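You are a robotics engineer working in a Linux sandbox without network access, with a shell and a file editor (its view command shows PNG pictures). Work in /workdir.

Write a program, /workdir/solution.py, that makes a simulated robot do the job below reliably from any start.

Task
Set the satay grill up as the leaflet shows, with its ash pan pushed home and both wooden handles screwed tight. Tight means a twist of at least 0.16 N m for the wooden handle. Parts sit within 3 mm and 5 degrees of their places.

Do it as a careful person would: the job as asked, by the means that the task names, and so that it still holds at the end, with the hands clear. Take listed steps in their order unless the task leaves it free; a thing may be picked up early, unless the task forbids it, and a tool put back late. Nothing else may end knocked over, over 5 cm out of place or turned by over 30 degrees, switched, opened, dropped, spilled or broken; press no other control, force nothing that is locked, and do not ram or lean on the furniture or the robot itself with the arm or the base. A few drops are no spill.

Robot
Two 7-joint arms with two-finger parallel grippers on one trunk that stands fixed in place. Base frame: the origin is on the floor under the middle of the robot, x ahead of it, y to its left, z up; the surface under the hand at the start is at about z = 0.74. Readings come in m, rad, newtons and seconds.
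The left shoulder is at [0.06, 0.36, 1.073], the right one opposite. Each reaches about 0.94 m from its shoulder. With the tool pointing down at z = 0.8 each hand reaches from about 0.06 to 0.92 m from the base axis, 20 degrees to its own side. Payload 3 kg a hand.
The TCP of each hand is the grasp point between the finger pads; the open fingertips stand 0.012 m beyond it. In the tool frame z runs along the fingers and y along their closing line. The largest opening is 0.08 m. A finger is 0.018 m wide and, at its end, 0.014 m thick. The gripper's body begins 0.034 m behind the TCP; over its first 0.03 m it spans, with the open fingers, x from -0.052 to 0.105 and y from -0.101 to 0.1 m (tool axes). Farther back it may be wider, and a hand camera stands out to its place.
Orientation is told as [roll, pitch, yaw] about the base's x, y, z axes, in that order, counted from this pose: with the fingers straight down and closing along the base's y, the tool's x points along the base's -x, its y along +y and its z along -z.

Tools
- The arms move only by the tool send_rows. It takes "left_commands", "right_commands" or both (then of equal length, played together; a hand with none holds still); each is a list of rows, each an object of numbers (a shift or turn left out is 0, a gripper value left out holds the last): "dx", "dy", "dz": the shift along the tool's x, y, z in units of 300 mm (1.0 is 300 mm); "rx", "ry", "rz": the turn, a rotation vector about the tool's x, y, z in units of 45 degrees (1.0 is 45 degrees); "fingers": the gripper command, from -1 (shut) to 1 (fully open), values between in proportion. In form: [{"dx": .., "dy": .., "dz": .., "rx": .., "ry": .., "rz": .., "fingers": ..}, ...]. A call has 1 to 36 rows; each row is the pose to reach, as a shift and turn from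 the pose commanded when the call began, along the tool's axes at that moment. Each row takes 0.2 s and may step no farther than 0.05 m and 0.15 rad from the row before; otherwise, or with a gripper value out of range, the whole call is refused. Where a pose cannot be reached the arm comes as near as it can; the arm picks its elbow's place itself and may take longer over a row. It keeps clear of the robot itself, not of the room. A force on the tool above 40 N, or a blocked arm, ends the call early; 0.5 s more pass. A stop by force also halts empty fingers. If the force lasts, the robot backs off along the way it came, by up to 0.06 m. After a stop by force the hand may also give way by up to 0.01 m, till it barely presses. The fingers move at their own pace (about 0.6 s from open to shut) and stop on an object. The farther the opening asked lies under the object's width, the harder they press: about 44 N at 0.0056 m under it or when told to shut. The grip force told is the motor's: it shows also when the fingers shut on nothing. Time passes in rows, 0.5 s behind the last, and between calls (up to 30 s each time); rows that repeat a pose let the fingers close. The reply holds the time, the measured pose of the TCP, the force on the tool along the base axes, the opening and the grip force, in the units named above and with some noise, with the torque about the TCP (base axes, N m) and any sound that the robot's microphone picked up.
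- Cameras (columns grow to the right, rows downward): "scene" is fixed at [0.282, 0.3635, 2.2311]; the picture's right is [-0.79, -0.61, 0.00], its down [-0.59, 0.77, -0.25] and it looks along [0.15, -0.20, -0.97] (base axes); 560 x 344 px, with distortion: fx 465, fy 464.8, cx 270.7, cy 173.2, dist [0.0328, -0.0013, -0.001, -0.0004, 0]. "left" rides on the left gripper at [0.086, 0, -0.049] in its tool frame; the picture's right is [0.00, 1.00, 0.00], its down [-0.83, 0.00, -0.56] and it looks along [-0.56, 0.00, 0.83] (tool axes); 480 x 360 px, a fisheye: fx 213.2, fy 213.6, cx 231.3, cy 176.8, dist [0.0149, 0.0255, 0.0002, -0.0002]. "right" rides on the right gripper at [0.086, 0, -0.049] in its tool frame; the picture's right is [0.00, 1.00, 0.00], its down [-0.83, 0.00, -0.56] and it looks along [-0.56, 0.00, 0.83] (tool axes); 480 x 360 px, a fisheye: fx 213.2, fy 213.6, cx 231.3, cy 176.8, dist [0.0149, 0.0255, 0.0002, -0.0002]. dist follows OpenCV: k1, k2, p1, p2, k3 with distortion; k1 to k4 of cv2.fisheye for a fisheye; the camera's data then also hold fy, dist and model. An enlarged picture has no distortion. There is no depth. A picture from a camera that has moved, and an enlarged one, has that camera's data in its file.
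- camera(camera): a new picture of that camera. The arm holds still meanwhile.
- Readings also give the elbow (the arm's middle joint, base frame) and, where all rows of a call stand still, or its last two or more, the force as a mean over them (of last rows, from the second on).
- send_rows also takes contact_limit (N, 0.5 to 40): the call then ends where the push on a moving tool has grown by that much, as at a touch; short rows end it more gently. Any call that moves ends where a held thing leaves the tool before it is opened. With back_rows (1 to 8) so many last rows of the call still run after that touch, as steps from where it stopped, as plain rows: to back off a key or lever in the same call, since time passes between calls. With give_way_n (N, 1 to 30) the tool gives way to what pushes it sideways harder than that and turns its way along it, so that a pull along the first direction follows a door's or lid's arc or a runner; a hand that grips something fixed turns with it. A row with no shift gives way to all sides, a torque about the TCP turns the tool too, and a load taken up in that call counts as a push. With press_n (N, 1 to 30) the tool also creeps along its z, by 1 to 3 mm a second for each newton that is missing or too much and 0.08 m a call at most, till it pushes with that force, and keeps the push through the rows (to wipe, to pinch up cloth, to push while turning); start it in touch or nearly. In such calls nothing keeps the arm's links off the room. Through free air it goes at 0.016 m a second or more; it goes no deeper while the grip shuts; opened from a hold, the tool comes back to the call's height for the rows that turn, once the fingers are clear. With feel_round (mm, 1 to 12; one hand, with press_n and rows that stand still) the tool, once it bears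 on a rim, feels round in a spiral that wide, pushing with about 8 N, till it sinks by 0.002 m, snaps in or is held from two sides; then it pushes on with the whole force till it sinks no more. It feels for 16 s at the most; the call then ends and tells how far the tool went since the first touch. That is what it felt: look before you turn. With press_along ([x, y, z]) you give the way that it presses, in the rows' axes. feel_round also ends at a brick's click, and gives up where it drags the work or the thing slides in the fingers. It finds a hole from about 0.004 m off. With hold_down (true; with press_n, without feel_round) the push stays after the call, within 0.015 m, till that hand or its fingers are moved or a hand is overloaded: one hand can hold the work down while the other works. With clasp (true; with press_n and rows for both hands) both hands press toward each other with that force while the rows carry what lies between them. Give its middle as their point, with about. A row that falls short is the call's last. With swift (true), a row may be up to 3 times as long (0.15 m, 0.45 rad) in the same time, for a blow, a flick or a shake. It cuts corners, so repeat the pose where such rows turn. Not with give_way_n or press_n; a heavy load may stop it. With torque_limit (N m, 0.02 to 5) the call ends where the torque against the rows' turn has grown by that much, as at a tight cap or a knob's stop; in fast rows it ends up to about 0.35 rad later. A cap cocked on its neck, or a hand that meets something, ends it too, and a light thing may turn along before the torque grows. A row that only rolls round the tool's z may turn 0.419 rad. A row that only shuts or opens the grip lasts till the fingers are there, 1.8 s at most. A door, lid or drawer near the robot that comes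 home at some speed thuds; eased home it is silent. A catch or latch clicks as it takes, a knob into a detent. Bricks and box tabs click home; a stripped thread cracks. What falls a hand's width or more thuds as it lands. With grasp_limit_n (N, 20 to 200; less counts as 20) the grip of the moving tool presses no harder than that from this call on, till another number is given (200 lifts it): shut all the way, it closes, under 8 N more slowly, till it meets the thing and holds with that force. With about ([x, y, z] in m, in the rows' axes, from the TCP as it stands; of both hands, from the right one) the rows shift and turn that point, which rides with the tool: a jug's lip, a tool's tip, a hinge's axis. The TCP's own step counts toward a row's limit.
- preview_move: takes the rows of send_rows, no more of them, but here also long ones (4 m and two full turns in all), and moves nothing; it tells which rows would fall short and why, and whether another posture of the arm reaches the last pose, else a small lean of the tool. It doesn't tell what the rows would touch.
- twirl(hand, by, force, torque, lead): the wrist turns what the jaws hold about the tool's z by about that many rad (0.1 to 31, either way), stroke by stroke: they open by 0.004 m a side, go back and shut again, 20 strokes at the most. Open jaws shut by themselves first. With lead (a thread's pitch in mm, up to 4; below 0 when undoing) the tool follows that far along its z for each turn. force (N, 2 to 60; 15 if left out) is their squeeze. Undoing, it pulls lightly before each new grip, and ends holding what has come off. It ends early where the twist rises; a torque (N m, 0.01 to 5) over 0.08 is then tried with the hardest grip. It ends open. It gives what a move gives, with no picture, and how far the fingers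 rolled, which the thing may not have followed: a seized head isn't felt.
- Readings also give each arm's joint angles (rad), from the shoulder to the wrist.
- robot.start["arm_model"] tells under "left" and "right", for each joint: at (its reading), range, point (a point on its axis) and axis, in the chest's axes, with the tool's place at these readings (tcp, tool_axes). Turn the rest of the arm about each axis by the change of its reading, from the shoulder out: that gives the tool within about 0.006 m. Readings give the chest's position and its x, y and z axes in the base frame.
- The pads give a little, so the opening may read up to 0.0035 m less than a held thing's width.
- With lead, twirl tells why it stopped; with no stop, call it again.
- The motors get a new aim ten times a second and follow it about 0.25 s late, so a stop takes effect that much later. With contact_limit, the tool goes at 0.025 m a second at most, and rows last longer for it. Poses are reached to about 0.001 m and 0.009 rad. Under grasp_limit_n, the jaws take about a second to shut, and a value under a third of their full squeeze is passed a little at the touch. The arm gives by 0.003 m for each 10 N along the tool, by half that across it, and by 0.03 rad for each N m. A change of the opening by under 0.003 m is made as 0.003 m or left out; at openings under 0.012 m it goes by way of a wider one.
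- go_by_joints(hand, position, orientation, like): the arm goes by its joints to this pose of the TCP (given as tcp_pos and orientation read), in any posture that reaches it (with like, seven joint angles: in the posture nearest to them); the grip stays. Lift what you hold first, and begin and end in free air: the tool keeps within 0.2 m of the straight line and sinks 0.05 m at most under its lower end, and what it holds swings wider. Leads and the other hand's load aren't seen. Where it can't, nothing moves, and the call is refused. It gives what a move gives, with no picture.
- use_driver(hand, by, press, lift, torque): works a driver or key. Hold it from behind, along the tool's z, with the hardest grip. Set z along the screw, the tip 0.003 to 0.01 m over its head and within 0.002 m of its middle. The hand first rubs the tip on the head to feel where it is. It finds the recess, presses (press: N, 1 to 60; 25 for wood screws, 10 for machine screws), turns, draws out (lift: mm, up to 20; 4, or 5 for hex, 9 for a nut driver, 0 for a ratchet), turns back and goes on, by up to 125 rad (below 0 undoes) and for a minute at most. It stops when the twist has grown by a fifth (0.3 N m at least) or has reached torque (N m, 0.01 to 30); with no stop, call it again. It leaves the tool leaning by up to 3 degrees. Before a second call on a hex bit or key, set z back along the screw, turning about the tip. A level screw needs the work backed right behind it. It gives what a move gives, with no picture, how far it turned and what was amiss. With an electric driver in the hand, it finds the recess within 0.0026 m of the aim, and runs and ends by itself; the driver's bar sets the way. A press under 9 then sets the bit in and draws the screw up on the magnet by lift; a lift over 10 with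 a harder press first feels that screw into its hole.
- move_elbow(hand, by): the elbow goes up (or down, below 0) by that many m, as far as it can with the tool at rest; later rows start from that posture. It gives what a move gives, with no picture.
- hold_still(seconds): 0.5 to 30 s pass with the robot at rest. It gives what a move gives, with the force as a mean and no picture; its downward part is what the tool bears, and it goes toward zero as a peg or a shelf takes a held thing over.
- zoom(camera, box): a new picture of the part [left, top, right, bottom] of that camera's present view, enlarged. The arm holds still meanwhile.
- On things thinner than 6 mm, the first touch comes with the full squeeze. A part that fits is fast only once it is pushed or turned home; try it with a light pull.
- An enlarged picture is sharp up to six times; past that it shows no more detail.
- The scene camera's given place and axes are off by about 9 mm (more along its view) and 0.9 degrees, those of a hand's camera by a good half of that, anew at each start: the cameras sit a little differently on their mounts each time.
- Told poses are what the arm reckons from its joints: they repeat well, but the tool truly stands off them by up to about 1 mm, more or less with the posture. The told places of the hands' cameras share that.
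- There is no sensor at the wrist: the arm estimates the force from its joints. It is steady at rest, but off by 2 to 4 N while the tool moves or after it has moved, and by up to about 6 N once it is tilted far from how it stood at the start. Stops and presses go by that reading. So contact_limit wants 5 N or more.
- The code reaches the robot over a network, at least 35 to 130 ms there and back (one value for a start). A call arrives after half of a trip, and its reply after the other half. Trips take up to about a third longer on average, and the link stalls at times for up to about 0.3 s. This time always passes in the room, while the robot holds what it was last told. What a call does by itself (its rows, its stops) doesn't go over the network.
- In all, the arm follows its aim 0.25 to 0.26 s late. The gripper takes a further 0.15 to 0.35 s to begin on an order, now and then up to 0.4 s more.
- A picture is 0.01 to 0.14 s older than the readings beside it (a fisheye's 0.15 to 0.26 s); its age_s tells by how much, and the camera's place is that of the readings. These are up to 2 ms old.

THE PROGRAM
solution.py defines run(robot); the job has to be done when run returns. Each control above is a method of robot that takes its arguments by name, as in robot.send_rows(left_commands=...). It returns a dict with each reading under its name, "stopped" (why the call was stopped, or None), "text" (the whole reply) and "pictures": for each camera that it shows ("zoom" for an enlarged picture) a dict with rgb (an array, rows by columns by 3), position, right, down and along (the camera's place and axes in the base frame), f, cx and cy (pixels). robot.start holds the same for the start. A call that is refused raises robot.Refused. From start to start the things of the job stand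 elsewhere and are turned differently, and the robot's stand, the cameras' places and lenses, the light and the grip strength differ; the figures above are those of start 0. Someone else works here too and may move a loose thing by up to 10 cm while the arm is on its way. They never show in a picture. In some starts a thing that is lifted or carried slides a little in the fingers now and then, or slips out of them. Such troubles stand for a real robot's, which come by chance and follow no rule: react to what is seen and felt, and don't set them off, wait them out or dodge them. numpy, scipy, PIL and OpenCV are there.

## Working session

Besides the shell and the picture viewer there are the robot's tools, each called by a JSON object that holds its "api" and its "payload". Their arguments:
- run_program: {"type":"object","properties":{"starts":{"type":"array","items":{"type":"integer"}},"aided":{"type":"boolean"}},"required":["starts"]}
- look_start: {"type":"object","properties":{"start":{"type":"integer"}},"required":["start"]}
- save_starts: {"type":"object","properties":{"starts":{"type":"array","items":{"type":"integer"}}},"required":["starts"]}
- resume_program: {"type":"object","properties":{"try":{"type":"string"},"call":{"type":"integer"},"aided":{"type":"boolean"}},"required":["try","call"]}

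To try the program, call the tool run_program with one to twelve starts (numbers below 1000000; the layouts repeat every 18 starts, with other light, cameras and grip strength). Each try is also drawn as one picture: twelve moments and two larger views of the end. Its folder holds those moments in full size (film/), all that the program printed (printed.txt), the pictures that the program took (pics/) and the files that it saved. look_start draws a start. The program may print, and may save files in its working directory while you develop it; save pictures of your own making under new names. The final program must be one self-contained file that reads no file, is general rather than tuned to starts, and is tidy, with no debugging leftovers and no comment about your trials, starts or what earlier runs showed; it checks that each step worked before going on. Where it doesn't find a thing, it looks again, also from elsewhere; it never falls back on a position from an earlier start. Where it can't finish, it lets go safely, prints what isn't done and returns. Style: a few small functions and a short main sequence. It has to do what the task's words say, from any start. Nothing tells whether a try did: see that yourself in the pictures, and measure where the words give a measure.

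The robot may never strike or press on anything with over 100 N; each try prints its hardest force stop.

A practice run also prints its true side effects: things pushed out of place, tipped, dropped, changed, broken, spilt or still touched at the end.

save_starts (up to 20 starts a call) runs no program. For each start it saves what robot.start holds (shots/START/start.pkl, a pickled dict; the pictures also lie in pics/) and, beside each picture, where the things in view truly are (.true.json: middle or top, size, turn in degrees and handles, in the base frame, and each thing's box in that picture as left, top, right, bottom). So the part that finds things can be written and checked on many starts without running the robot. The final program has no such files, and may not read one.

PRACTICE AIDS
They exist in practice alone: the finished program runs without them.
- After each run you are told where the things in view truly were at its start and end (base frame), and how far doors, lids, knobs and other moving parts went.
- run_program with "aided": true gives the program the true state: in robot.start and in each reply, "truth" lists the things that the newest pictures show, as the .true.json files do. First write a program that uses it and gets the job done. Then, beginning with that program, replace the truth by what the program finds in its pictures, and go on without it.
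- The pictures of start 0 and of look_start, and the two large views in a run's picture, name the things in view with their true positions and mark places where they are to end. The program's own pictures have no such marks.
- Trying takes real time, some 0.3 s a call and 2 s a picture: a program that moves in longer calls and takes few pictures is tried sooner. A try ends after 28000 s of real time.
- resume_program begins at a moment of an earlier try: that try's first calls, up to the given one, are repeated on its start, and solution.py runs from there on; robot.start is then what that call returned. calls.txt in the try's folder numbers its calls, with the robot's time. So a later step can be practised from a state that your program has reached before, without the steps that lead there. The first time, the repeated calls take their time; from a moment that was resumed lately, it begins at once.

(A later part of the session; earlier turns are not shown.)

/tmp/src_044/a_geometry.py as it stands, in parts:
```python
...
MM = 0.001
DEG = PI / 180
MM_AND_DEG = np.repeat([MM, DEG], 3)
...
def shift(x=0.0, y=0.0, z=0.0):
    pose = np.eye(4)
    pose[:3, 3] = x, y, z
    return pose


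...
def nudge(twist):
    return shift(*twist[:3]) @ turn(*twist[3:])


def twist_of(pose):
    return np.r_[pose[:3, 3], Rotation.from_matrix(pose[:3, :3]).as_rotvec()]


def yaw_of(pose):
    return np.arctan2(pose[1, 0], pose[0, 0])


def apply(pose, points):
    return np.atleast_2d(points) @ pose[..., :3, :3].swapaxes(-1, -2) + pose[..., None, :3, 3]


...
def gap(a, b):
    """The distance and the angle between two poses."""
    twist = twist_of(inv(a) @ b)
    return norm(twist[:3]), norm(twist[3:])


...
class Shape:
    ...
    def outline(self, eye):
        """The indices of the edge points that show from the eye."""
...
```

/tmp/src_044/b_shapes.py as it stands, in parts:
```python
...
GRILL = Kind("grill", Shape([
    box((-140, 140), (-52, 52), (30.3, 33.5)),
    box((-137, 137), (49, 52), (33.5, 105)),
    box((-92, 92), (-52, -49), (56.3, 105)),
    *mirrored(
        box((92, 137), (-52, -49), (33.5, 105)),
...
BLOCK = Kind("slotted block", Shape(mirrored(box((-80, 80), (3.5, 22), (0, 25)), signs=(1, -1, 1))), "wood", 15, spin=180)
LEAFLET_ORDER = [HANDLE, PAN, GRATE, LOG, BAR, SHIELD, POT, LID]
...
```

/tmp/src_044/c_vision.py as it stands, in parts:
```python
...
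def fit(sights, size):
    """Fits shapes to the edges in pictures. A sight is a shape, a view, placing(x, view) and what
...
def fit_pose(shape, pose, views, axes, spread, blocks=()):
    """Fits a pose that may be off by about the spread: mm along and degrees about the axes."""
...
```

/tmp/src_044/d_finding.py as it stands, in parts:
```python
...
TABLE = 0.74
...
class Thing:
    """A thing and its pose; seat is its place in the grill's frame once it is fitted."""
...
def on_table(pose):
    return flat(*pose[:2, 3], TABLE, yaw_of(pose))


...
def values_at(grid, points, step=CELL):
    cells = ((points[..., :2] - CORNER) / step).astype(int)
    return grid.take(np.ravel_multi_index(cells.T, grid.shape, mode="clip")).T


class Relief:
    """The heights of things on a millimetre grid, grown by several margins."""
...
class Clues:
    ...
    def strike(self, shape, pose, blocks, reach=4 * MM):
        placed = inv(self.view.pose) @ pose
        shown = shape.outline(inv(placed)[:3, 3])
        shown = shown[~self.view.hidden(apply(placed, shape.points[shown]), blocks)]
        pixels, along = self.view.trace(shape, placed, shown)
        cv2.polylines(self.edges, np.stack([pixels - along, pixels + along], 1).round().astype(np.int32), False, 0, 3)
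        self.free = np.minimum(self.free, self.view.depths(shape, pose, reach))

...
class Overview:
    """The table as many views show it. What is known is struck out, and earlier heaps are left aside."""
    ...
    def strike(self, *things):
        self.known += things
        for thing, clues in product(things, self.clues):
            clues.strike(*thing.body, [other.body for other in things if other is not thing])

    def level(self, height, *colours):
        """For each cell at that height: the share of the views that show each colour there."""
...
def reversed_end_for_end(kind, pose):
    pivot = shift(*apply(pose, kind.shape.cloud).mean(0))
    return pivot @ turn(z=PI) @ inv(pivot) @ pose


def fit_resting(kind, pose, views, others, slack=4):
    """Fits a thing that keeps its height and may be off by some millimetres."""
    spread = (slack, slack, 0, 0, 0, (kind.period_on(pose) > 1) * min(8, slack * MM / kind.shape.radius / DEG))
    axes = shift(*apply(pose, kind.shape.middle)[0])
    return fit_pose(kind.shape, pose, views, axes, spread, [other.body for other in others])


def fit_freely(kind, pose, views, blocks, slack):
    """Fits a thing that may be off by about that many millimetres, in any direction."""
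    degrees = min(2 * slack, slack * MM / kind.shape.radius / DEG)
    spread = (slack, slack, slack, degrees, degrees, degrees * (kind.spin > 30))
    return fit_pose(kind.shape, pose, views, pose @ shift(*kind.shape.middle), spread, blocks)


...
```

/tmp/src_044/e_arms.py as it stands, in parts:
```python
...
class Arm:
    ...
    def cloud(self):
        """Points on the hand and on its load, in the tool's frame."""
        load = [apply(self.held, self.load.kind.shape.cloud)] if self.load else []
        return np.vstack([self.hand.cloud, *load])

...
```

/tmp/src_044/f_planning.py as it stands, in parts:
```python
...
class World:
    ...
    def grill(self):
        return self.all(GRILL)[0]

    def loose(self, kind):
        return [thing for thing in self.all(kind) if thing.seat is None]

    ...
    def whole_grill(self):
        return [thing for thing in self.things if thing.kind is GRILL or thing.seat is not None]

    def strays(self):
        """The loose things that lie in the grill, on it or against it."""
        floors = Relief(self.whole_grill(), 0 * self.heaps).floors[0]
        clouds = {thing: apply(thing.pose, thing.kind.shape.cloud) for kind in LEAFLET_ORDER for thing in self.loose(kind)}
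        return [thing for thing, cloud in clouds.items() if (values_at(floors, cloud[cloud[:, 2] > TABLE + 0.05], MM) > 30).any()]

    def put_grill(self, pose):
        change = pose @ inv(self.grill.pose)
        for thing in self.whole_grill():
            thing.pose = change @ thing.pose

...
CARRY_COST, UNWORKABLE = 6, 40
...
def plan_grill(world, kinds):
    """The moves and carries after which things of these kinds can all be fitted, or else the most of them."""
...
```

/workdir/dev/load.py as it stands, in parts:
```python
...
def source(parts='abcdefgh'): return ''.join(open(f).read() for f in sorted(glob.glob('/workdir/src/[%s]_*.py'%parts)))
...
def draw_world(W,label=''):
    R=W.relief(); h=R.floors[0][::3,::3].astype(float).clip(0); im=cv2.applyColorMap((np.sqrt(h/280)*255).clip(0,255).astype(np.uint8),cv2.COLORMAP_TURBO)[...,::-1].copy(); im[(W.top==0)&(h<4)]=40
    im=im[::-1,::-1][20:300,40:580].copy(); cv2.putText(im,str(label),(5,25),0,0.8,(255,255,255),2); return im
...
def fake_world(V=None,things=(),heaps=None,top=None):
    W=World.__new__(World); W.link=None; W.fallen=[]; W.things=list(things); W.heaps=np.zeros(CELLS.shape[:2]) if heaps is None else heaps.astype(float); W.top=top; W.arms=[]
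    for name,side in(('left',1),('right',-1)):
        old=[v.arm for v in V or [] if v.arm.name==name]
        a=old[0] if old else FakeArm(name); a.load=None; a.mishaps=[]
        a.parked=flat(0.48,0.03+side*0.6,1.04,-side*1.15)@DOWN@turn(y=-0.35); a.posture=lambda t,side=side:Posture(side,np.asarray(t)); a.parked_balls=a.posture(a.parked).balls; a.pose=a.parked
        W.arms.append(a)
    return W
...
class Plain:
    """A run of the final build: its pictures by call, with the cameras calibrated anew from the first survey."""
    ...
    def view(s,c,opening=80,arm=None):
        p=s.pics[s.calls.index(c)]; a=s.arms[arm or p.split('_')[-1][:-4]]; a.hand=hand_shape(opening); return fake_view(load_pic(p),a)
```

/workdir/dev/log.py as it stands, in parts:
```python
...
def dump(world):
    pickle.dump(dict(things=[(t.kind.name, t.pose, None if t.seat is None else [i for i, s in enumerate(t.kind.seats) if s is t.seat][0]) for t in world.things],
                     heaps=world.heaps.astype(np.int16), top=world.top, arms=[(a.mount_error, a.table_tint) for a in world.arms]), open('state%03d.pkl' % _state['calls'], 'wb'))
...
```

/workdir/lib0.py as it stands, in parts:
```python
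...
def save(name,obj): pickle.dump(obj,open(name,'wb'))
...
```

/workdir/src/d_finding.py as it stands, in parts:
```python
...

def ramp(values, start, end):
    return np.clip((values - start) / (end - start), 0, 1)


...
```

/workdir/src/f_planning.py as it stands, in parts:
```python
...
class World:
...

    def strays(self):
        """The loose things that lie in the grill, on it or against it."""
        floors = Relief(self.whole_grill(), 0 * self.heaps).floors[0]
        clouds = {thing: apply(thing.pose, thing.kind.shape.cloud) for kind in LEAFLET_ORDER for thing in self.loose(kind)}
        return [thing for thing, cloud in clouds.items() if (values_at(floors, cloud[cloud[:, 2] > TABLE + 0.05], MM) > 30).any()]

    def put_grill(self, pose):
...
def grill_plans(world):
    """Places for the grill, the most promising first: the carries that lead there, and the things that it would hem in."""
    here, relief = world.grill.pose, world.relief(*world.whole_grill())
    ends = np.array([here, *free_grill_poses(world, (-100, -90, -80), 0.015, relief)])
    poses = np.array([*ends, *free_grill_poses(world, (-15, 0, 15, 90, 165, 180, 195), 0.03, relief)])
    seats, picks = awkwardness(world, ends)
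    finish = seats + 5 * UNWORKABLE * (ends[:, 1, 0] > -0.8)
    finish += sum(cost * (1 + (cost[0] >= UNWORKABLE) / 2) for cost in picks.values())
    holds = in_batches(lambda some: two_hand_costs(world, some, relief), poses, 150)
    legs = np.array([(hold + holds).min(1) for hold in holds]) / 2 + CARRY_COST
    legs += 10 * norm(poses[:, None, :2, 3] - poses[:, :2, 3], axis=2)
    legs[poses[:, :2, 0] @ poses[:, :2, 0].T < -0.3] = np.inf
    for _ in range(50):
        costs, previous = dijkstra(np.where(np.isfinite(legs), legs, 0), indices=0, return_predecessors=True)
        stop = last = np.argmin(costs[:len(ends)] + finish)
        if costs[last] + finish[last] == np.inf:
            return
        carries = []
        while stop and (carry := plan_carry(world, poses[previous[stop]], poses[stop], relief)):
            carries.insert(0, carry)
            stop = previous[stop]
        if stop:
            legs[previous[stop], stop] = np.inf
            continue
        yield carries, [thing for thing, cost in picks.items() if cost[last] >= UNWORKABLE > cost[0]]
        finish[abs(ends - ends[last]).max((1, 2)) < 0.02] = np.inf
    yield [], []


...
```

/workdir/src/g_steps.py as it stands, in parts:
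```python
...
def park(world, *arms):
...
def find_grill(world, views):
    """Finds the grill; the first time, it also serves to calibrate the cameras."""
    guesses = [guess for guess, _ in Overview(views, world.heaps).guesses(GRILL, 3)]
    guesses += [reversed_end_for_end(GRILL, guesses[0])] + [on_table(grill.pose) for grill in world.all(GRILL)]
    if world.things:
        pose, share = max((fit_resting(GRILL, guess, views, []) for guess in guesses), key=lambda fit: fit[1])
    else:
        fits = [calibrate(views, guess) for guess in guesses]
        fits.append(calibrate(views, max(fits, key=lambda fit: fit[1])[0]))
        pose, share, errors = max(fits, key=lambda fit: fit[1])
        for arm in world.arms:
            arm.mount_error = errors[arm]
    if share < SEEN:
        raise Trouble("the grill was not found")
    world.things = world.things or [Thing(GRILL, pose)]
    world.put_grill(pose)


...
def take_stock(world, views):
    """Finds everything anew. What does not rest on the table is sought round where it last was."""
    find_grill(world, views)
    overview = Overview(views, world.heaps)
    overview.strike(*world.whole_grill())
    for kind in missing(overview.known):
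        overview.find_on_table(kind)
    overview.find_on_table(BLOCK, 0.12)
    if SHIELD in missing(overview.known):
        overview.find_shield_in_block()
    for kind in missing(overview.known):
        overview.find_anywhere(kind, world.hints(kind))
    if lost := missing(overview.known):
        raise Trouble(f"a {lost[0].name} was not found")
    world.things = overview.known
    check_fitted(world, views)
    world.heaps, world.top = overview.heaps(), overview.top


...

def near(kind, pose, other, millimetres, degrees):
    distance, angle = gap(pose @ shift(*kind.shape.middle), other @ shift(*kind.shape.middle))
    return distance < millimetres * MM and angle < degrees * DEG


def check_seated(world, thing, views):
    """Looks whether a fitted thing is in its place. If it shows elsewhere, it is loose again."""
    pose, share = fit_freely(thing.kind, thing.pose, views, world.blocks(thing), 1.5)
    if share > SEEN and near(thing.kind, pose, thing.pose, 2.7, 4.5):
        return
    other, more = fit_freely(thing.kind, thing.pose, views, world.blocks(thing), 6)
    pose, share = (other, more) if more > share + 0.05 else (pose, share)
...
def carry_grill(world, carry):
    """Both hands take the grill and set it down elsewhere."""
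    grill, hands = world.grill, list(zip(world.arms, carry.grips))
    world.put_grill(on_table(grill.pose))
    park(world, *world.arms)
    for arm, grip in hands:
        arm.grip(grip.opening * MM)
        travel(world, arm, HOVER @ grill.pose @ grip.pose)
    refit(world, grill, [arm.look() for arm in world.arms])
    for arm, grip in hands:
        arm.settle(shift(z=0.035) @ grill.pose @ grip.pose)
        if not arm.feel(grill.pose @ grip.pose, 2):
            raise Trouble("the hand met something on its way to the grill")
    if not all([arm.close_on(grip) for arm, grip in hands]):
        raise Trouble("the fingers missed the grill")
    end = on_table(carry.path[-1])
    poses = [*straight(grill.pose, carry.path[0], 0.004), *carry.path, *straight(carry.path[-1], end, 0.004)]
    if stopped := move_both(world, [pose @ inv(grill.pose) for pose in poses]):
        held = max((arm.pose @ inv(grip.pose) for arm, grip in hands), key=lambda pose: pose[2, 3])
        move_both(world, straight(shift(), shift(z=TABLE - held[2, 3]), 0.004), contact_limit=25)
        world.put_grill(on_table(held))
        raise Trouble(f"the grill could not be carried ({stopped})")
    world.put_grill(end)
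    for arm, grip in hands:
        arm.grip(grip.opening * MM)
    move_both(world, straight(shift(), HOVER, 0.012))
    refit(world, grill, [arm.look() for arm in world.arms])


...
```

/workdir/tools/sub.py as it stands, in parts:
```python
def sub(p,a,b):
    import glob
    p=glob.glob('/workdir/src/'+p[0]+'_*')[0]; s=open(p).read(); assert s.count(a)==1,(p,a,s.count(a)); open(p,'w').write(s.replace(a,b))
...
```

```bash
cd /workdir; cat /tmp/z9.py; echo ------; cat /tmp/z10.py; echo -----; cat /tmp/z8.py; ls runs/044_start1016 runs/044_start1016/film; cat runs/044_start1016/printed.txt; sed -n 30,112p runs/044_start1016/calls.txt | cut -c1-150
```

```text
exec(open('/workdir/dev/load.py').read()); exec(source('abcdefg'))
R=Plain('044_start1016'); W=R.world; W.things=[]; W.untight=None
take_stock(W,R.first)
pickle.dump(dict(things=[(t.kind.name,t.pose,None) for t in W.things],heaps=W.heaps.astype(np.int16),top=W.top,arms=[(a.mount_error,a.table_tint) for a in W.arms]),open('/workdir/runs/044_start1016/state078.pkl','wb'))
for first in (79,111,143):
    i=R.calls.index(first); V=[R.view(c) for c in R.calls[i:i+12]]
    guesses=[g for g,_ in Overview(V,W.heaps).guesses(GRILL,3)]; guesses+=[reversed_end_for_end(GRILL,guesses[0])]
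    for g in guesses:
        t=time.time(); p,q=fit_resting(GRILL,g,V,[]); 
        out=[np.round(apply(g,GRILL.shape.middle)[0],3).tolist(),round(yaw_of(g)/DEG),'level',round(q,2)]
        for sl in (6,12):
            f,q2=fit_freely(GRILL,g,V,[],sl); f2,q3=fit_freely(GRILL,f,V,[],4)
            out+=['| free',sl,round(q2,2),round(q3,2),np.round(apply(f2,GRILL.shape.middle)[0],3).tolist(),np.round(twist_of(inv(on_table(f2))@f2)/MM_AND_DEG,1)[2:5].tolist()]
        print(first,*out,'%.0fs'%(time.time()-t),flush=True)
------
exec(open('/workdir/dev/load.py').read()); exec(source('abcdefg'))
R=Plain('044_start1013'); W=R.world; arm=R.arms['left']; seat=PAN.seats[0]
W.things=[Thing(GRILL,flat(0.711,0.05,TABLE,-100*DEG))]; W.things+=[Thing(HANDLE,W.grill.pose@s,s) for s in HANDLE.seats]
own=R.view(169,28); g=max(PAN.grasps,key=lambda g:(arm.pose@inv(g.pose))[2,2])
pan=Thing(PAN,arm.pose@inv(g.pose)); W.things.append(pan); arm.load,arm.held=pan,inv(g.pose)
def rep(c,*a): print(c,*a,'held chg',np.round(twist_of(arm.held@g.pose)/MM_AND_DEG,1).tolist(),'pan in grill',np.round(twist_of(inv(W.grill.pose@seat)@pan.pose)/MM_AND_DEG,1).tolist(),flush=True)
refit_load(W,arm,[own]); rep(169)
for c in (171,176,179,184,187,192,205):
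    side=R.view(c+1,80,'right'); own=R.view(c,28)
    fs,q=fit_grill(W,side); W.put_grill(fs); G,q2=fit_grill(W,own); W.put_grill(G); side.correction=G@inv(fs)
    V=[own,side]; t=time.time()
    for a in (0,-24,-12,12,24):
        p,q=fit_pose(PAN.shape,arm.pose@turn(y=a*DEG)@arm.held,V,arm.pose,(6,0.6,4,0.5,5,0.3),W.blocks(pan))
        print('     start',a,'q %.2f'%q,np.round(twist_of(inv(arm.pose)@p@g.pose)/MM_AND_DEG,1).tolist())
    print('   as before q %.2f'%fit_pose(PAN.shape,arm.pose@arm.held,V,arm.pose,(1.2,0.5,1,0.3,1,0.3),W.blocks(pan))[1],'%.1fs'%(time.time()-t))
    try: refit_load(W,arm,V)
    except Trouble as e: print(e)
    rep(c)
-----
exec(open('/workdir/dev/load.py').read()); exec(source('abcdefg'))
def pics(run):
    import os
    d=f'/workdir/runs/{run}'; calls=[int(l.split()[0]) for l in open(d+'/calls.txt') if l.split()[-1] in('camera','zoom')]
    P=[p for p in sorted(glob.glob(d+'/pics/*.png')) if not os.path.basename(p).startswith('000')]
    return dict(zip(calls,P))
P=pics(sys.argv[1])
sheet([cv2.resize((255*(load_pic(P[int(c)])['rgb']/255.)**0.7).astype(np.uint8),(480,360)) for c in sys.argv[2:]],'/tmp/a.png',cols=3)
runs/044_start1016:
calls.txt
film
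film.png
pics
printed.txt
solution.py
state078.pkl

runs/044_start1016/film:
00_0s.png
01_32s.png
02_58s.png
03_111s.png
04_145s.png
05_187s.png
06_221s.png
07_288s.png
08_380s.png
09_481s.png
10_575s.png
11_711s.png
the grill could not be carried (stopped in row 12 (right hand): the held thing left the tool; the commanded pose is now the measured one)
the grill was not found
the grill was not found
the grill was not found
the grill was not found
the grill was not found
the grill was not found
not done: wooden handle, ash pan, fire grate, charcoal log, skewer bar, wind shield, basting pot, pot lid
30 104.8 s send_rows
31 109.2 s send_rows
32 110.6 s send_rows
33 116.4 s send_rows
34 116.5 s camera
35 116.6 s camera
36 119.0 s send_rows
37 121.6 s send_rows
38 123.5 s send_rows
39 126.1 s send_rows
40 127.1 s send_rows
41 128.3 s send_rows
42 136.9 s send_rows
43 143.3 s send_rows
44 145.3 s send_rows
45 146.5 s send_rows
46 149.3 s send_rows
47 149.4 s camera
48 149.5 s camera
49 155.8 s send_rows
50 157.4 s send_rows
51 162.7 s send_rows
52 167.4 s go_by_joints
53 169.1 s send_rows
54 170.4 s send_rows
55 176.5 s send_rows
56 177.9 s send_rows
57 183.3 s send_rows
58 183.4 s camera
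59 183.5 s camera
60 185.6 s send_rows
61 186.6 s send_rows
62 187.6 s send_rows
63 190.2 s send_rows
64 192.0 s send_rows
65 194.6 s send_rows
66 195.8 s send_rows
67 197.0 s send_rows
68 199.8 s send_rows
69 201.9 s send_rows
70 203.3 s send_rows
71 204.4 s send_rows
72 206.4 s send_rows
73 208.4 s send_rows
74 214.1 s send_rows
75 215.3 s send_rows
76 220.5 s send_rows
77 222.2 s send_rows
78 226.4 s send_rows
79 226.5 s camera
80 230.0 s send_rows
81 230.1 s camera
82 237.9 s send_rows
83 239.9 s send_rows
84 241.4 s move_elbow
85 241.5 s camera
86 246.2 s send_rows
87 246.2 s camera
88 250.9 s send_rows
89 251.0 s camera
90 254.9 s send_rows
91 255.0 s camera
92 259.6 s send_rows
93 259.7 s camera
94 263.2 s send_rows
95 263.3 s camera
96 271.2 s send_rows
97 273.2 s send_rows
98 275.0 s move_elbow
99 275.1 s camera
100 279.8 s send_rows
101 279.8 s camera
102 284.5 s send_rows
103 284.6 s camera
104 288.5 s send_rows
105 288.6 s camera
106 297.9 s send_rows
107 298.8 s send_rows
108 299.8 s send_rows
109 300.8 s send_rows
110 305.4 s send_rows
111 305.6 s camera
112 309.0 s send_rows
```

```bash
cd /workdir; python /tmp/z8.py 044_start1016 58 59 79 81 85 87 89 91 93 95 99 101
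```

```text
(no output)
```

View /tmp/a.png

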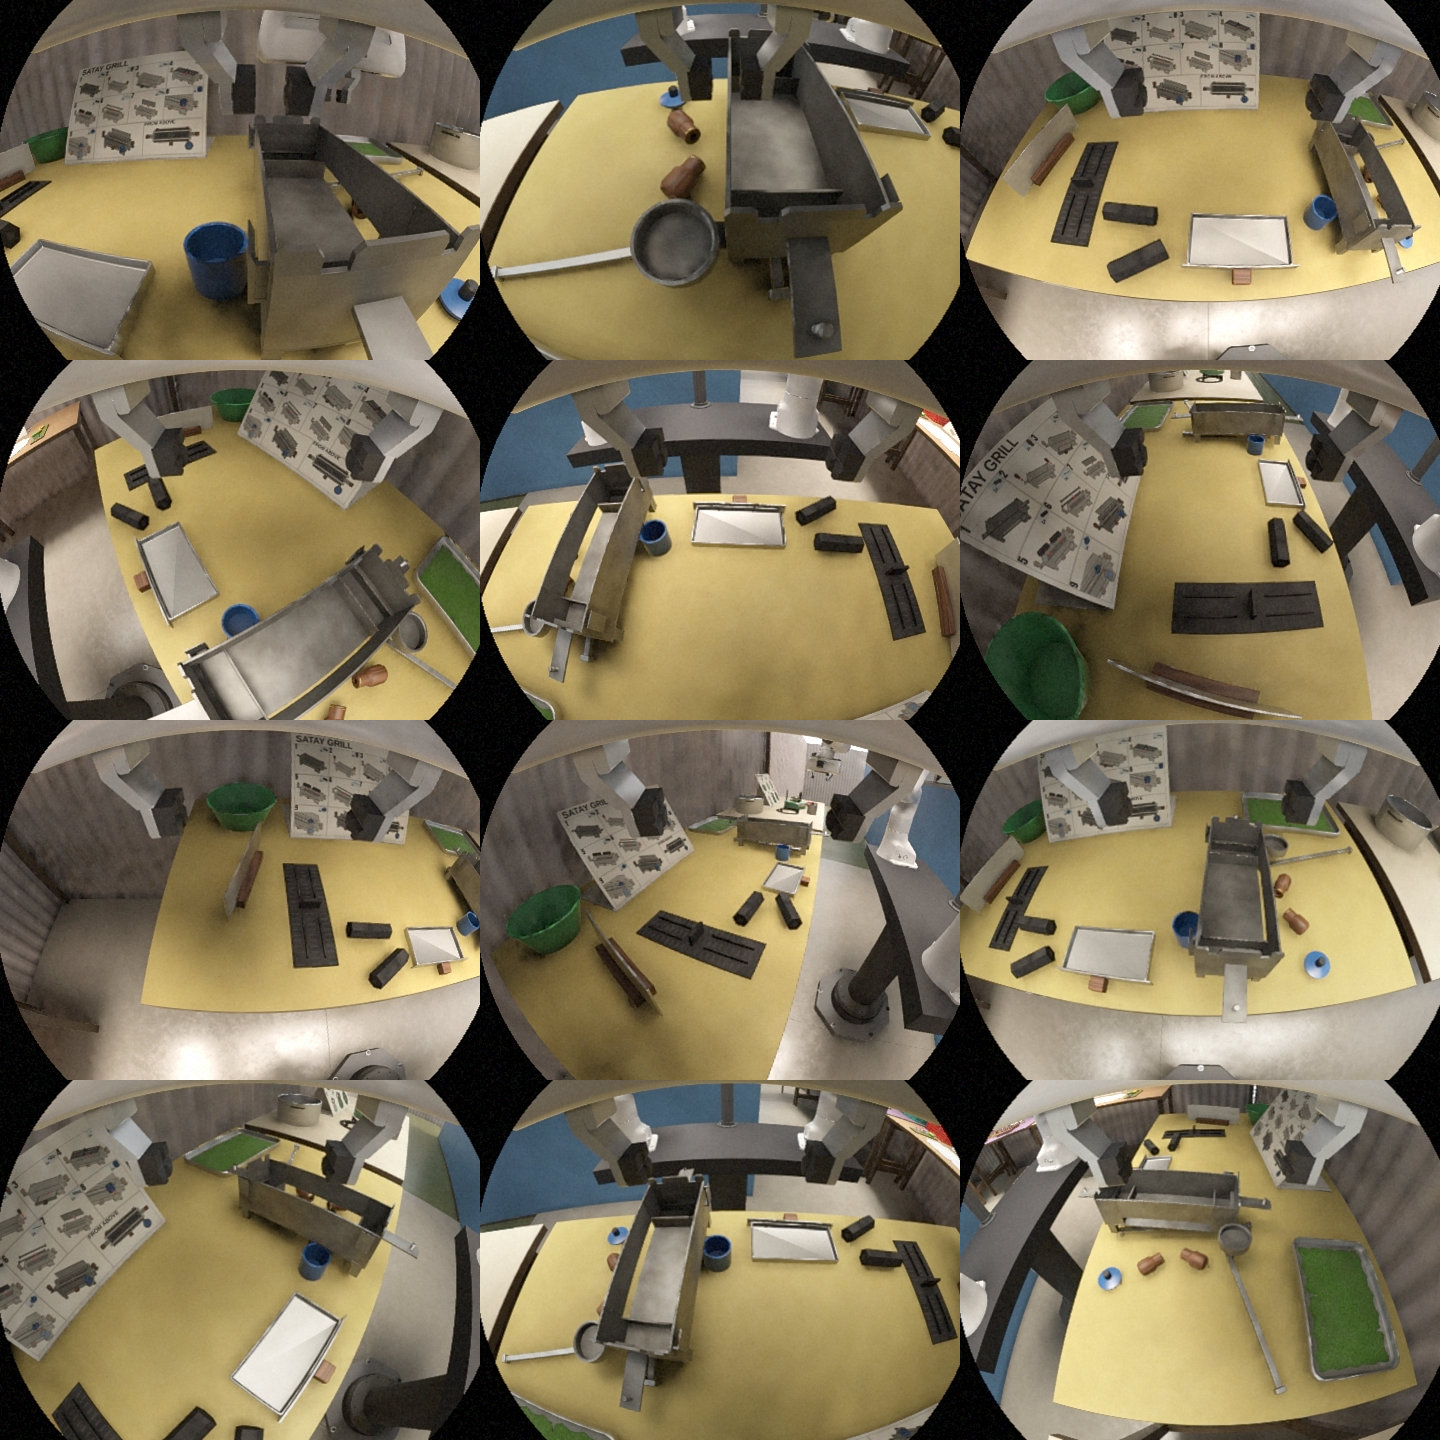

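```bash
cd /workdir; python /tmp/z8.py 044_start1016 34 35 47 48 58 59; python - <<'E'
from PIL import Image
import glob
F=sorted(glob.glob('/workdir/runs/044_start1016/film/*.png'))[:6]
ims=[Image.open(f).convert('RGB') for f in F]; print(ims[0].size)
w,h=ims[0].size
S=Image.new('RGB',(w*3,h*2))
for i,im in enumerate(ims): S.paste(im,((i%3)*w,(i//3)*h))
S.thumbnail((1600,1600)); S.save('/tmp/b.png')
E
```

```text
(640, 400)
```

View /tmp/b.png

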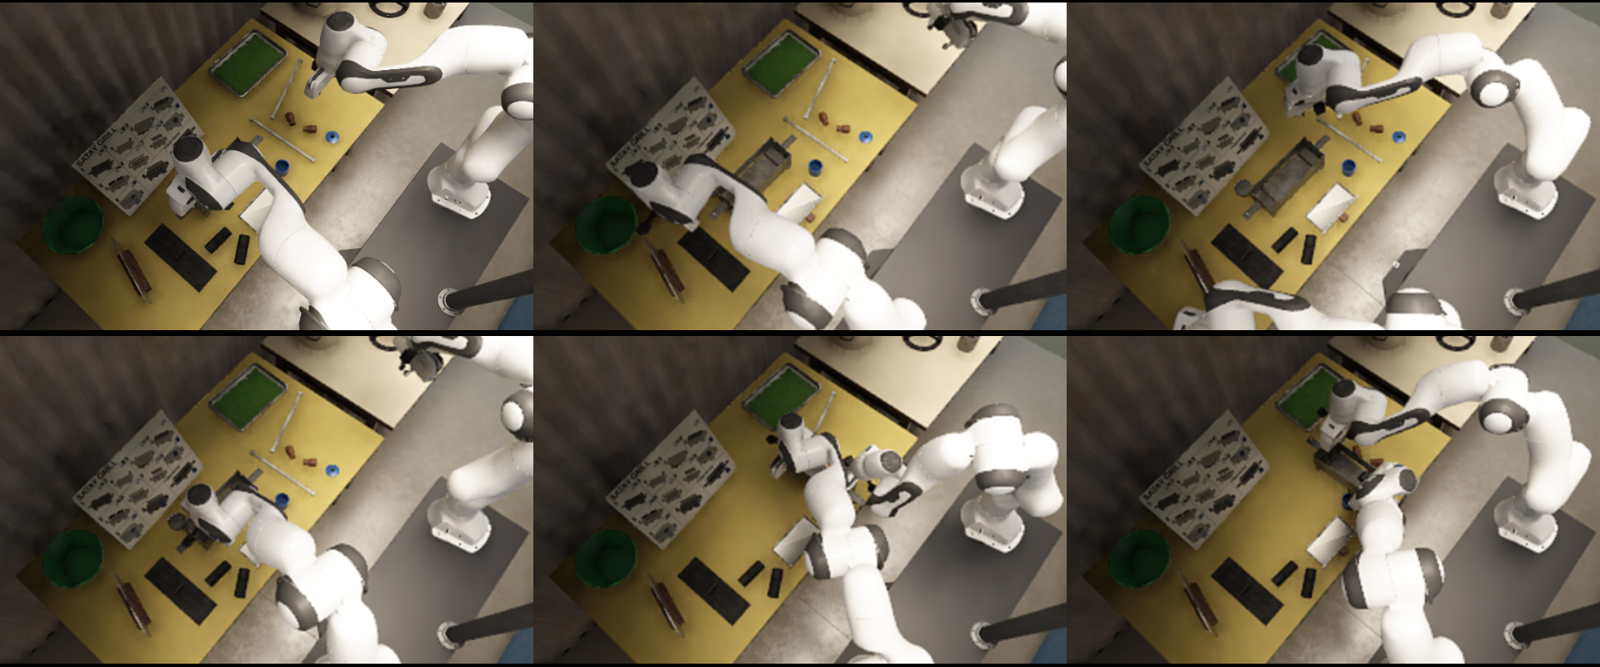

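```bash
cd /workdir; nproc; free -g | head -2; cat /tmp/par.sh; cat > /tmp/y1.py <<'E'
exec(open('/workdir/dev/load.py').read()); exec(source('abcdefg'))
run,first=sys.argv[1].split(':'); first=int(first)
R=Plain(run); W=R.world
if first: i=R.calls.index(first); V=[R.view(c) for c in R.calls[i:i+12]]
else: V=R.first
guesses=[g for g,_ in Overview(V,W.heaps).guesses(GRILL,3)]; guesses+=[reversed_end_for_end(GRILL,guesses[0])]
true,q=max((fit_freely(GRILL,g,V,[],6) for g in guesses),key=lambda f:f[1]); true,q=fit_freely(GRILL,true,V,[],2)
print(run,'true q %.2f'%q,'level q %.2f'%max(fit_resting(GRILL,g,V,[])[1] for g in guesses),np.round(twist_of(inv(on_table(true))@true)/MM_AND_DEG,1)[2:5])
rng=np.random.default_rng(1); M=shift(*GRILL.shape.middle)
res={}
for k in range(10):
    tw=rng.uniform(-1,1,6)*(12,15,20,15,7,4)
    g=true@M@nudge(tw*MM_AND_DEG)@inv(M); out=[]
    for name,spreads in (('a',[(6,6,6,1.6,1.6,1.6)]),('b',[(8,8,10,8,3,2)]),('c',[(8,8,10,8,3,2)]*2),('d',[(6,6,8,6,2.5,2)]*2)):
        p=g; t=time.time()
        for s in spreads: p,qq=fit_pose(GRILL.shape,p,V,p@M,s)
        ok=near(GRILL,p,true,2,1); res[name]=res.get(name,0)+ok; out.append('%s %.2f %s %.1fs'%(name,qq,'ok' if ok else '--',time.time()-t))
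    print(np.round(tw).tolist(),*out,flush=True)
print(res)
E
bash /tmp/par.sh /tmp/y1.py 044_start1016:79 044_start1018:0 044_start1020:0
```

```text
2
               total        used        free      shared  buff/cache   available
Mem:               3           0           3           0           0           3
cd /workdir; export OMP_NUM_THREADS=1 OPENBLAS_NUM_THREADS=1; P=$1; shift; A=(); B=(); i=0; for s in "$@"; do if ((i++ % 2)); then A+=($s); else B+=($s); fi; done
(python $P "${A[@]}" > /tmp/o_c.txt 2>&1 &  python $P "${B[@]}" > /tmp/o_d.txt 2>&1; wait); cat /tmp/o_c.txt /tmp/o_d.txt | sort -n
[-11.0, 1.0, -2.0, -13.0, 2.0, 3.0] a 0.28 -- 1.5s b 0.37 -- 1.4s c 0.38 -- 2.6s d 0.36 -- 2.8s
[-11.0, 1.0, -2.0, -13.0, 2.0, 3.0] a 0.81 ok 1.1s b 0.81 ok 1.2s c 0.81 ok 3.1s d 0.81 ok 3.0s
[-4.0, 9.0, -8.0, -1.0, -5.0, -1.0] a 0.34 -- 1.2s b 0.37 -- 1.1s c 0.36 -- 2.2s d 0.37 -- 2.2s
[-4.0, 9.0, -8.0, -1.0, -5.0, -1.0] a 0.81 ok 1.2s b 0.81 ok 1.2s c 0.81 ok 2.5s d 0.81 ok 2.5s
[-7.0, -13.0, 14.0, 11.0, 5.0, -0.0] a 0.26 -- 1.0s b 0.25 -- 1.0s c 0.37 -- 2.0s d 0.35 -- 1.9s
[-7.0, -13.0, 14.0, 11.0, 5.0, -0.0] a 0.81 ok 1.1s b 0.81 ok 1.1s c 0.81 ok 2.2s d 0.81 ok 2.2s
[-7.0, -7.0, 10.0, -7.0, -0.0, 4.0] a 0.26 -- 1.1s b 0.28 -- 1.1s c 0.37 -- 2.1s d 0.36 -- 2.2s
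[-7.0, -7.0, 10.0, -7.0, -0.0, 4.0] a 0.81 ok 1.2s b 0.81 ok 1.2s c 0.81 ok 2.4s d 0.81 ok 2.4s
[-8.0, 10.0, 7.0, 9.0, -4.0, 2.0] a 0.37 -- 1.1s b 0.34 -- 1.0s c 0.34 -- 2.1s d 0.37 -- 2.4s
[-8.0, 10.0, 7.0, 9.0, -4.0, 2.0] a 0.81 ok 1.1s b 0.81 ok 1.2s c 0.81 ok 2.2s d 0.81 ok 2.2s
[0.0, -12.0, 5.0, 8.0, 2.0, 3.0] a 0.27 -- 1.1s b 0.35 -- 1.1s c 0.35 -- 2.2s d 0.36 -- 2.2s
[0.0, -12.0, 5.0, 8.0, 2.0, 3.0] a 0.81 ok 1.2s b 0.81 ok 1.3s c 0.81 ok 2.9s d 0.81 ok 2.6s
[0.0, 14.0, -14.0, 13.0, -3.0, -1.0] a 0.37 -- 1.7s b 0.38 -- 1.7s c 0.38 -- 3.2s d 0.38 -- 3.1s
[0.0, 14.0, -14.0, 13.0, -3.0, -1.0] a 0.81 ok 1.8s b 0.81 ok 1.7s c 0.81 ok 3.3s d 0.81 ok 3.0s
[11.0, 7.0, 2.0, -7.0, -5.0, 4.0] a 0.26 -- 1.1s b 0.38 -- 1.1s c 0.38 -- 2.3s d 0.36 -- 2.2s
[11.0, 7.0, 2.0, -7.0, -5.0, 4.0] a 0.81 ok 1.2s b 0.81 ok 1.7s c 0.81 ok 3.1s d 0.81 ok 2.4s
[2.0, -7.0, 14.0, 0.0, 0.0, 2.0] a 0.27 -- 1.1s b 0.28 -- 1.0s c 0.37 -- 2.1s d 0.38 -- 2.2s
[2.0, -7.0, 14.0, 0.0, 0.0, 2.0] a 0.81 ok 1.2s b 0.81 ok 1.2s c 0.81 ok 2.4s d 0.81 ok 2.2s
[8.0, -3.0, 2.0, -14.0, 4.0, 0.0] a 0.27 -- 1.6s b 0.25 -- 1.7s c 0.35 -- 3.2s d 0.26 -- 2.4s
[8.0, -3.0, 2.0, -14.0, 4.0, 0.0] a 0.81 ok 1.5s b 0.81 ok 1.3s c 0.81 ok 2.7s d 0.81 ok 2.6s
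{'a': np.int64(0), 'b': np.int64(0), 'c': np.int64(0), 'd': np.int64(0)}
{'a': np.int64(10), 'b': np.int64(10), 'c': np.int64(10), 'd': np.int64(10)}
044_start1016 true q 0.27 level q 0.23 [-13.4   5.4   3.7]
044_start1018 true q 0.81 level q 0.81 [0.2 0.2 0.1]
```

```bash
cd /workdir; cat tools/sub.py; python - <<'E'
exec(open('/workdir/tools/sub.py').read())
sub('g','''    """Finds the grill; the first time, it also serves to calibrate the cameras."""
''','''    """Finds the grill. The first time, it also serves to calibrate the cameras; later it may have come down on something."""
''')
sub('g','''        pose, share = max((fit_resting(GRILL, guess, views, []) for guess in guesses), key=lambda fit: fit[1])
''','''        level = max((fit_resting(GRILL, guess, views, []) for guess in guesses), key=lambda fit: fit[1])
        tilted = max((fit_freely(GRILL, guess, views, [], 6) for guess in guesses), key=lambda fit: fit[1])
        pose, share = tilted if tilted[1] > level[1] + 0.1 else level
''')
sub('g','''    world.put_grill(on_table(grill.pose))
    park(world, *world.arms)
''','''    if not propped(grill):
        world.put_grill(on_table(grill.pose))
    park(world, *world.arms)
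''')
sub('g','''def near(kind, pose, other, millimetres, degrees):
    distance, angle = gap(pose @ shift(*kind.shape.middle), other @ shift(*kind.shape.middle))
    return distance < millimetres * MM and angle < degrees * DEG


''','')
sub('d','''def ramp(values''','''def near(kind, pose, other, millimetres, degrees):
    distance, angle = gap(pose @ shift(*kind.shape.middle), other @ shift(*kind.shape.middle))
    return distance < millimetres * MM and angle < degrees * DEG


def propped(grill):
    """Whether the grill stands on something other than the bare table."""
    return not near(GRILL, grill.pose, on_table(grill.pose), 4, 1.5)


def ramp(values''')
sub('f','''    finish += sum(cost * (1 + (cost[0] >= UNWORKABLE) / 2) for cost in picks.values())
''','''    finish += sum(cost * (1 + (cost[0] >= UNWORKABLE) / 2) for cost in picks.values())
    if propped(world.grill):
        finish[0] = np.inf
''')
E
cat > /tmp/y2.py <<'E'
exec(open('/workdir/dev/load.py').read()); exec(source('abcdefg'))
for first in map(int,sys.argv[1:]):
    R=Plain('044_start1016'); W=R.world; W.things=[]; W.untight=None
    st=pickle.load(open('/workdir/runs/044_start1016/state078.pkl','rb')); K={k.name:k for k in LEAFLET_ORDER+[GRILL,BLOCK]}
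    W.things=[Thing(K[n],p) for n,p,_ in st['things']]; W.heaps=st['heaps'].astype(float); W.top=st['top']
    W2=fake_world(R.first,W.things,W.heaps,W.top); W2.untight=None; W=W2
    old=[(t.kind.name,t.middle) for t in W.things]
    i=R.calls.index(first); V=[R.view(c) for c in R.calls[i:i+12]]; t=time.time()
    try: take_stock(W,V)
    except Trouble as e: print(first,'TROUBLE',e); continue
    print(first,'stock %.0fs'%(time.time()-t),'propped',propped(W.grill),'strays',[t.kind.name for t in W.strays()])
    for t in W.things:
        o=min((m for n,m in old if n==t.kind.name),key=lambda m:norm(m-t.middle))
        print(first,'  ',t.kind.name,np.round(t.middle,3),'moved',np.round((t.middle-o)/MM,1),'yaw %.0f'%(yaw_of(t.pose)/DEG))
    t=time.time(); clearing,carries=plan_grill(W,LEAFLET_ORDER[:4])
    print(first,'plan %.0fs'%(time.time()-t),[m.thing.kind.name for m in clearing],[(np.round(c.path[-1][:3,3],3).tolist(),round(yaw_of(c.path[-1])/DEG)) for c in carries])
E
sed -i 's/ | sort -n$//' /tmp/par.sh; bash /tmp/par.sh /tmp/y2.py 79 111 143
```

```text
def sub(p,a,b):
    import glob
    p=glob.glob('/workdir/src/'+p[0]+'_*')[0]; s=open(p).read(); assert s.count(a)==1,(p,a,s.count(a)); open(p,'w').write(s.replace(a,b))
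def cut(p,a,b,new):
    """replaces from a up to (not including) b"""
    import glob
    p=glob.glob('/workdir/src/'+p[0]+'_*')[0]; s=open(p).read(); assert s.count(a)==1,(p,a,s.count(a)); i=s.index(a); j=s.index(b,i+1) if b else len(s); open(p,'w').write(s[:i]+new+s[j:])
111 stock 97s propped True strays []
111    grill [ 0.613 -0.122  0.809] moved [-116.8 -286.4   10.5] yaw -4
111    fire grate [0.633 0.468 0.757] moved [-0.1  0.1  0. ] yaw -0
111    ash pan [0.507 0.142 0.752] moved [-0.2 -0.3  0. ] yaw -92
111    charcoal log [0.567 0.341 0.757] moved [ 0.  -0.2 -0. ] yaw 86
111    charcoal log [0.48  0.313 0.757] moved [-0.1 -0.   0. ] yaw 120
111    basting pot [ 0.563 -0.014  0.764] moved [ 0.2 -0.9  0. ] yaw 5
111    pot lid [ 0.498 -0.245  0.755] moved [ 0.1 -0.6  0. ] yaw 5
111    wooden handle [ 0.584 -0.215  0.756] moved [-0.  -0.4  0. ] yaw -142
111    wooden handle [ 0.67  -0.202  0.756] moved [ 0.  -0.3  0. ] yaw -31
111    slotted block [0.715 0.607 0.752] moved [0.2 0.3 0. ] yaw 164
111    wind shield [0.715 0.607 0.788] moved [0.4 0.4 0. ] yaw 164
111    skewer bar [ 0.771 -0.307  0.75 ] moved [-0.1 -0.5  0.7] yaw 106
111    skewer bar [ 0.866 -0.307  0.773] moved [94.4 -0.7 24.2] yaw 87
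Traceback (most recent call last):
  File "/tmp/y2.py", line 15, in <module>
    t=time.time(); clearing,carries=plan_grill(W,LEAFLET_ORDER[:4])
                                    ~~~~~~~~~~^^^^^^^^^^^^^^^^^^^^^
  File "<string>", line 1467, in plan_grill
ValueError: min() iterable argument is empty
79 stock 96s propped True strays []
79    grill [ 0.613 -0.121  0.809] moved [-116.6 -286.1   10.5] yaw -4
79    fire grate [0.633 0.467 0.757] moved [-0.  -0.4  0. ] yaw -0
79    ash pan [0.507 0.142 0.752] moved [-0.3  0.1  0. ] yaw -92
79    charcoal log [0.567 0.341 0.757] moved [ 0.1 -0.4  0. ] yaw 86
79    charcoal log [0.48  0.312 0.757] moved [ 0.1 -0.5 -0. ] yaw 120
79    basting pot [ 0.564 -0.014  0.764] moved [ 0.4 -0.9  0. ] yaw 5
79    pot lid [ 0.498 -0.245  0.755] moved [ 0.2 -0.   0. ] yaw 5
79    wooden handle [ 0.584 -0.214  0.756] moved [0.  0.1 0. ] yaw -142
79    wooden handle [ 0.67  -0.202  0.756] moved [-0.1 -0.1  0. ] yaw -31
79    slotted block [0.715 0.606 0.752] moved [ 0.3 -0.2  0. ] yaw 164
79    wind shield [0.715 0.606 0.788] moved [ 0.2 -0.5  0. ] yaw 164
79    skewer bar [ 0.771 -0.306  0.749] moved [ 0.   0.4 -0.1] yaw 106
79    skewer bar [ 0.866 -0.309  0.768] moved [95.1 -2.7 19.3] yaw 89
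Traceback (most recent call last):
  File "/tmp/y2.py", line 15, in <module>
    t=time.time(); clearing,carries=plan_grill(W,LEAFLET_ORDER[:4])
                                    ~~~~~~~~~~^^^^^^^^^^^^^^^^^^^^^
  File "<string>", line 1467, in plan_grill
ValueError: min() iterable argument is empty
```

```bash
cd /workdir; python - <<'E'
exec(open('/workdir/tools/sub.py').read())
sub('f','''    def strays(self):
        """The loose things that lie in the grill, on it or against it."""
        floors = Relief(self.whole_grill(), 0 * self.heaps).floors[0]
        clouds = {thing: apply(thing.pose, thing.kind.shape.cloud) for kind in LEAFLET_ORDER for thing in self.loose(kind)}
        return [thing for thing, cloud in clouds.items() if (values_at(floors, cloud[cloud[:, 2] > TABLE + 0.05], MM) > 30).any()]
''','''    def overlaps(self):
        """Each loose thing, with the heights over the table of those of its points that lie within the grill's outline."""
        floors = Relief(self.whole_grill(), 0 * self.heaps).floors[0]
        clouds = {thing: apply(thing.pose, thing.kind.shape.cloud) for kind in LEAFLET_ORDER for thing in self.loose(kind)}
        return [(thing, cloud[values_at(floors, cloud, MM) > 30, 2] - TABLE) for thing, cloud in clouds.items()]

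    def strays(self):
        """The loose things that lie in the grill, on it or against it."""
        return [thing for thing, heights in self.overlaps() if (heights > 0.05).any()]

    def buried(self):
        """The loose things that were last seen on the table where the grill now stands."""
        return [thing for thing, heights in self.overlaps() if 2 * (heights < 0.033).sum() > len(thing.kind.shape.cloud)]
''')
sub('g','''    overview.strike(*world.whole_grill())
''','''    overview.strike(*world.whole_grill(), *world.buried())
''')
E
cat > /tmp/y3.py <<'E'
exec(open('/workdir/dev/load.py').read()); exec(source('abcdefg'))
for first in map(int,sys.argv[1:]):
    R=Plain('044_start1016'); W=R.world; W.things=[]; W.untight=None
    st=pickle.load(open('/workdir/runs/044_start1016/state078.pkl','rb')); K={k.name:k for k in LEAFLET_ORDER+[GRILL,BLOCK]}
    W.things=[Thing(K[n],p) for n,p,_ in st['things']]; W.heaps=st['heaps'].astype(float); W.top=st['top']
    W2=fake_world(R.first,W.things,W.heaps,W.top); W2.untight=None; W=W2
    old=[(t.kind.name,t.middle) for t in W.things]
    i=R.calls.index(first); V=[R.view(c) for c in R.calls[i:i+12]]; t=time.time()
    try: take_stock(W,V)
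    except Trouble as e: print(first,'TROUBLE',e); continue
    print(first,'stock %.0fs'%(time.time()-t),'propped',propped(W.grill),'strays',[t.kind.name for t in W.strays()],'buried',[t.kind.name for t in W.buried()])
    for t in W.things:
        o=min((m for n,m in old if n==t.kind.name),key=lambda m:norm(m-t.middle))
        print(first,'  ',t.kind.name,np.round(t.middle,3),'moved',np.round((t.middle-o)/MM,1),'yaw %.0f'%(yaw_of(t.pose)/DEG))
    pickle.dump(dict(things=[(t.kind.name,t.pose) for t in W.things],heaps=W.heaps,top=W.top),open('/workdir/dev/world%d.pkl'%(1000+first),'wb'))
    Image.fromarray(cv2.resize(draw_world(W),None,fx=2,fy=2,interpolation=0)).save('/tmp/w%d.png'%first)
E
bash /tmp/par.sh /tmp/y3.py 79 111
```

```text
111 stock 100s propped True strays [] buried ['skewer bar']
111    grill [ 0.613 -0.122  0.809] moved [-116.8 -286.4   10.5] yaw -4
111    skewer bar [ 0.642 -0.113  0.749] moved [0. 0. 0.] yaw 2
111    fire grate [0.633 0.468 0.757] moved [-0.1  0.1  0. ] yaw -0
111    ash pan [0.507 0.142 0.752] moved [-0.2 -0.3  0. ] yaw -92
111    charcoal log [0.567 0.341 0.757] moved [ 0.  -0.2 -0. ] yaw 86
111    charcoal log [0.48  0.313 0.757] moved [-0.1 -0.   0. ] yaw 120
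111    basting pot [ 0.563 -0.014  0.764] moved [ 0.2 -0.9  0. ] yaw 5
111    pot lid [ 0.498 -0.245  0.755] moved [ 0.1 -0.6  0. ] yaw 5
111    wooden handle [ 0.584 -0.215  0.756] moved [-0.  -0.4  0. ] yaw -142
111    wooden handle [ 0.67  -0.202  0.756] moved [ 0.  -0.3  0. ] yaw -31
111    slotted block [0.715 0.607 0.752] moved [0.2 0.3 0. ] yaw 164
111    wind shield [0.715 0.607 0.788] moved [0.4 0.4 0. ] yaw 164
111    skewer bar [ 0.771 -0.308  0.75 ] moved [-0.2 -1.3  1. ] yaw 106
79 stock 94s propped True strays [] buried ['skewer bar']
79    grill [ 0.613 -0.121  0.809] moved [-116.6 -286.1   10.5] yaw -4
79    skewer bar [ 0.642 -0.113  0.749] moved [0. 0. 0.] yaw 2
79    fire grate [0.633 0.467 0.757] moved [-0.  -0.4  0. ] yaw -0
79    ash pan [0.507 0.142 0.752] moved [-0.3  0.1  0. ] yaw -92
79    charcoal log [0.567 0.341 0.757] moved [ 0.1 -0.4  0. ] yaw 86
79    charcoal log [0.48  0.312 0.757] moved [ 0.1 -0.5 -0. ] yaw 120
79    basting pot [ 0.564 -0.014  0.764] moved [ 0.4 -1.   0. ] yaw 5
79    pot lid [ 0.498 -0.245  0.755] moved [ 0.2 -0.   0. ] yaw 5
79    wooden handle [ 0.584 -0.214  0.756] moved [0.  0.1 0. ] yaw -142
79    wooden handle [ 0.67  -0.202  0.756] moved [-0.1 -0.1  0. ] yaw -31
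79    slotted block [0.715 0.606 0.752] moved [ 0.3 -0.2  0. ] yaw 164
79    wind shield [0.715 0.606 0.788] moved [ 0.2 -0.5  0. ] yaw 164
79    skewer bar [ 0.771 -0.306  0.749] moved [ 0.   0.4 -0.1] yaw 106
```

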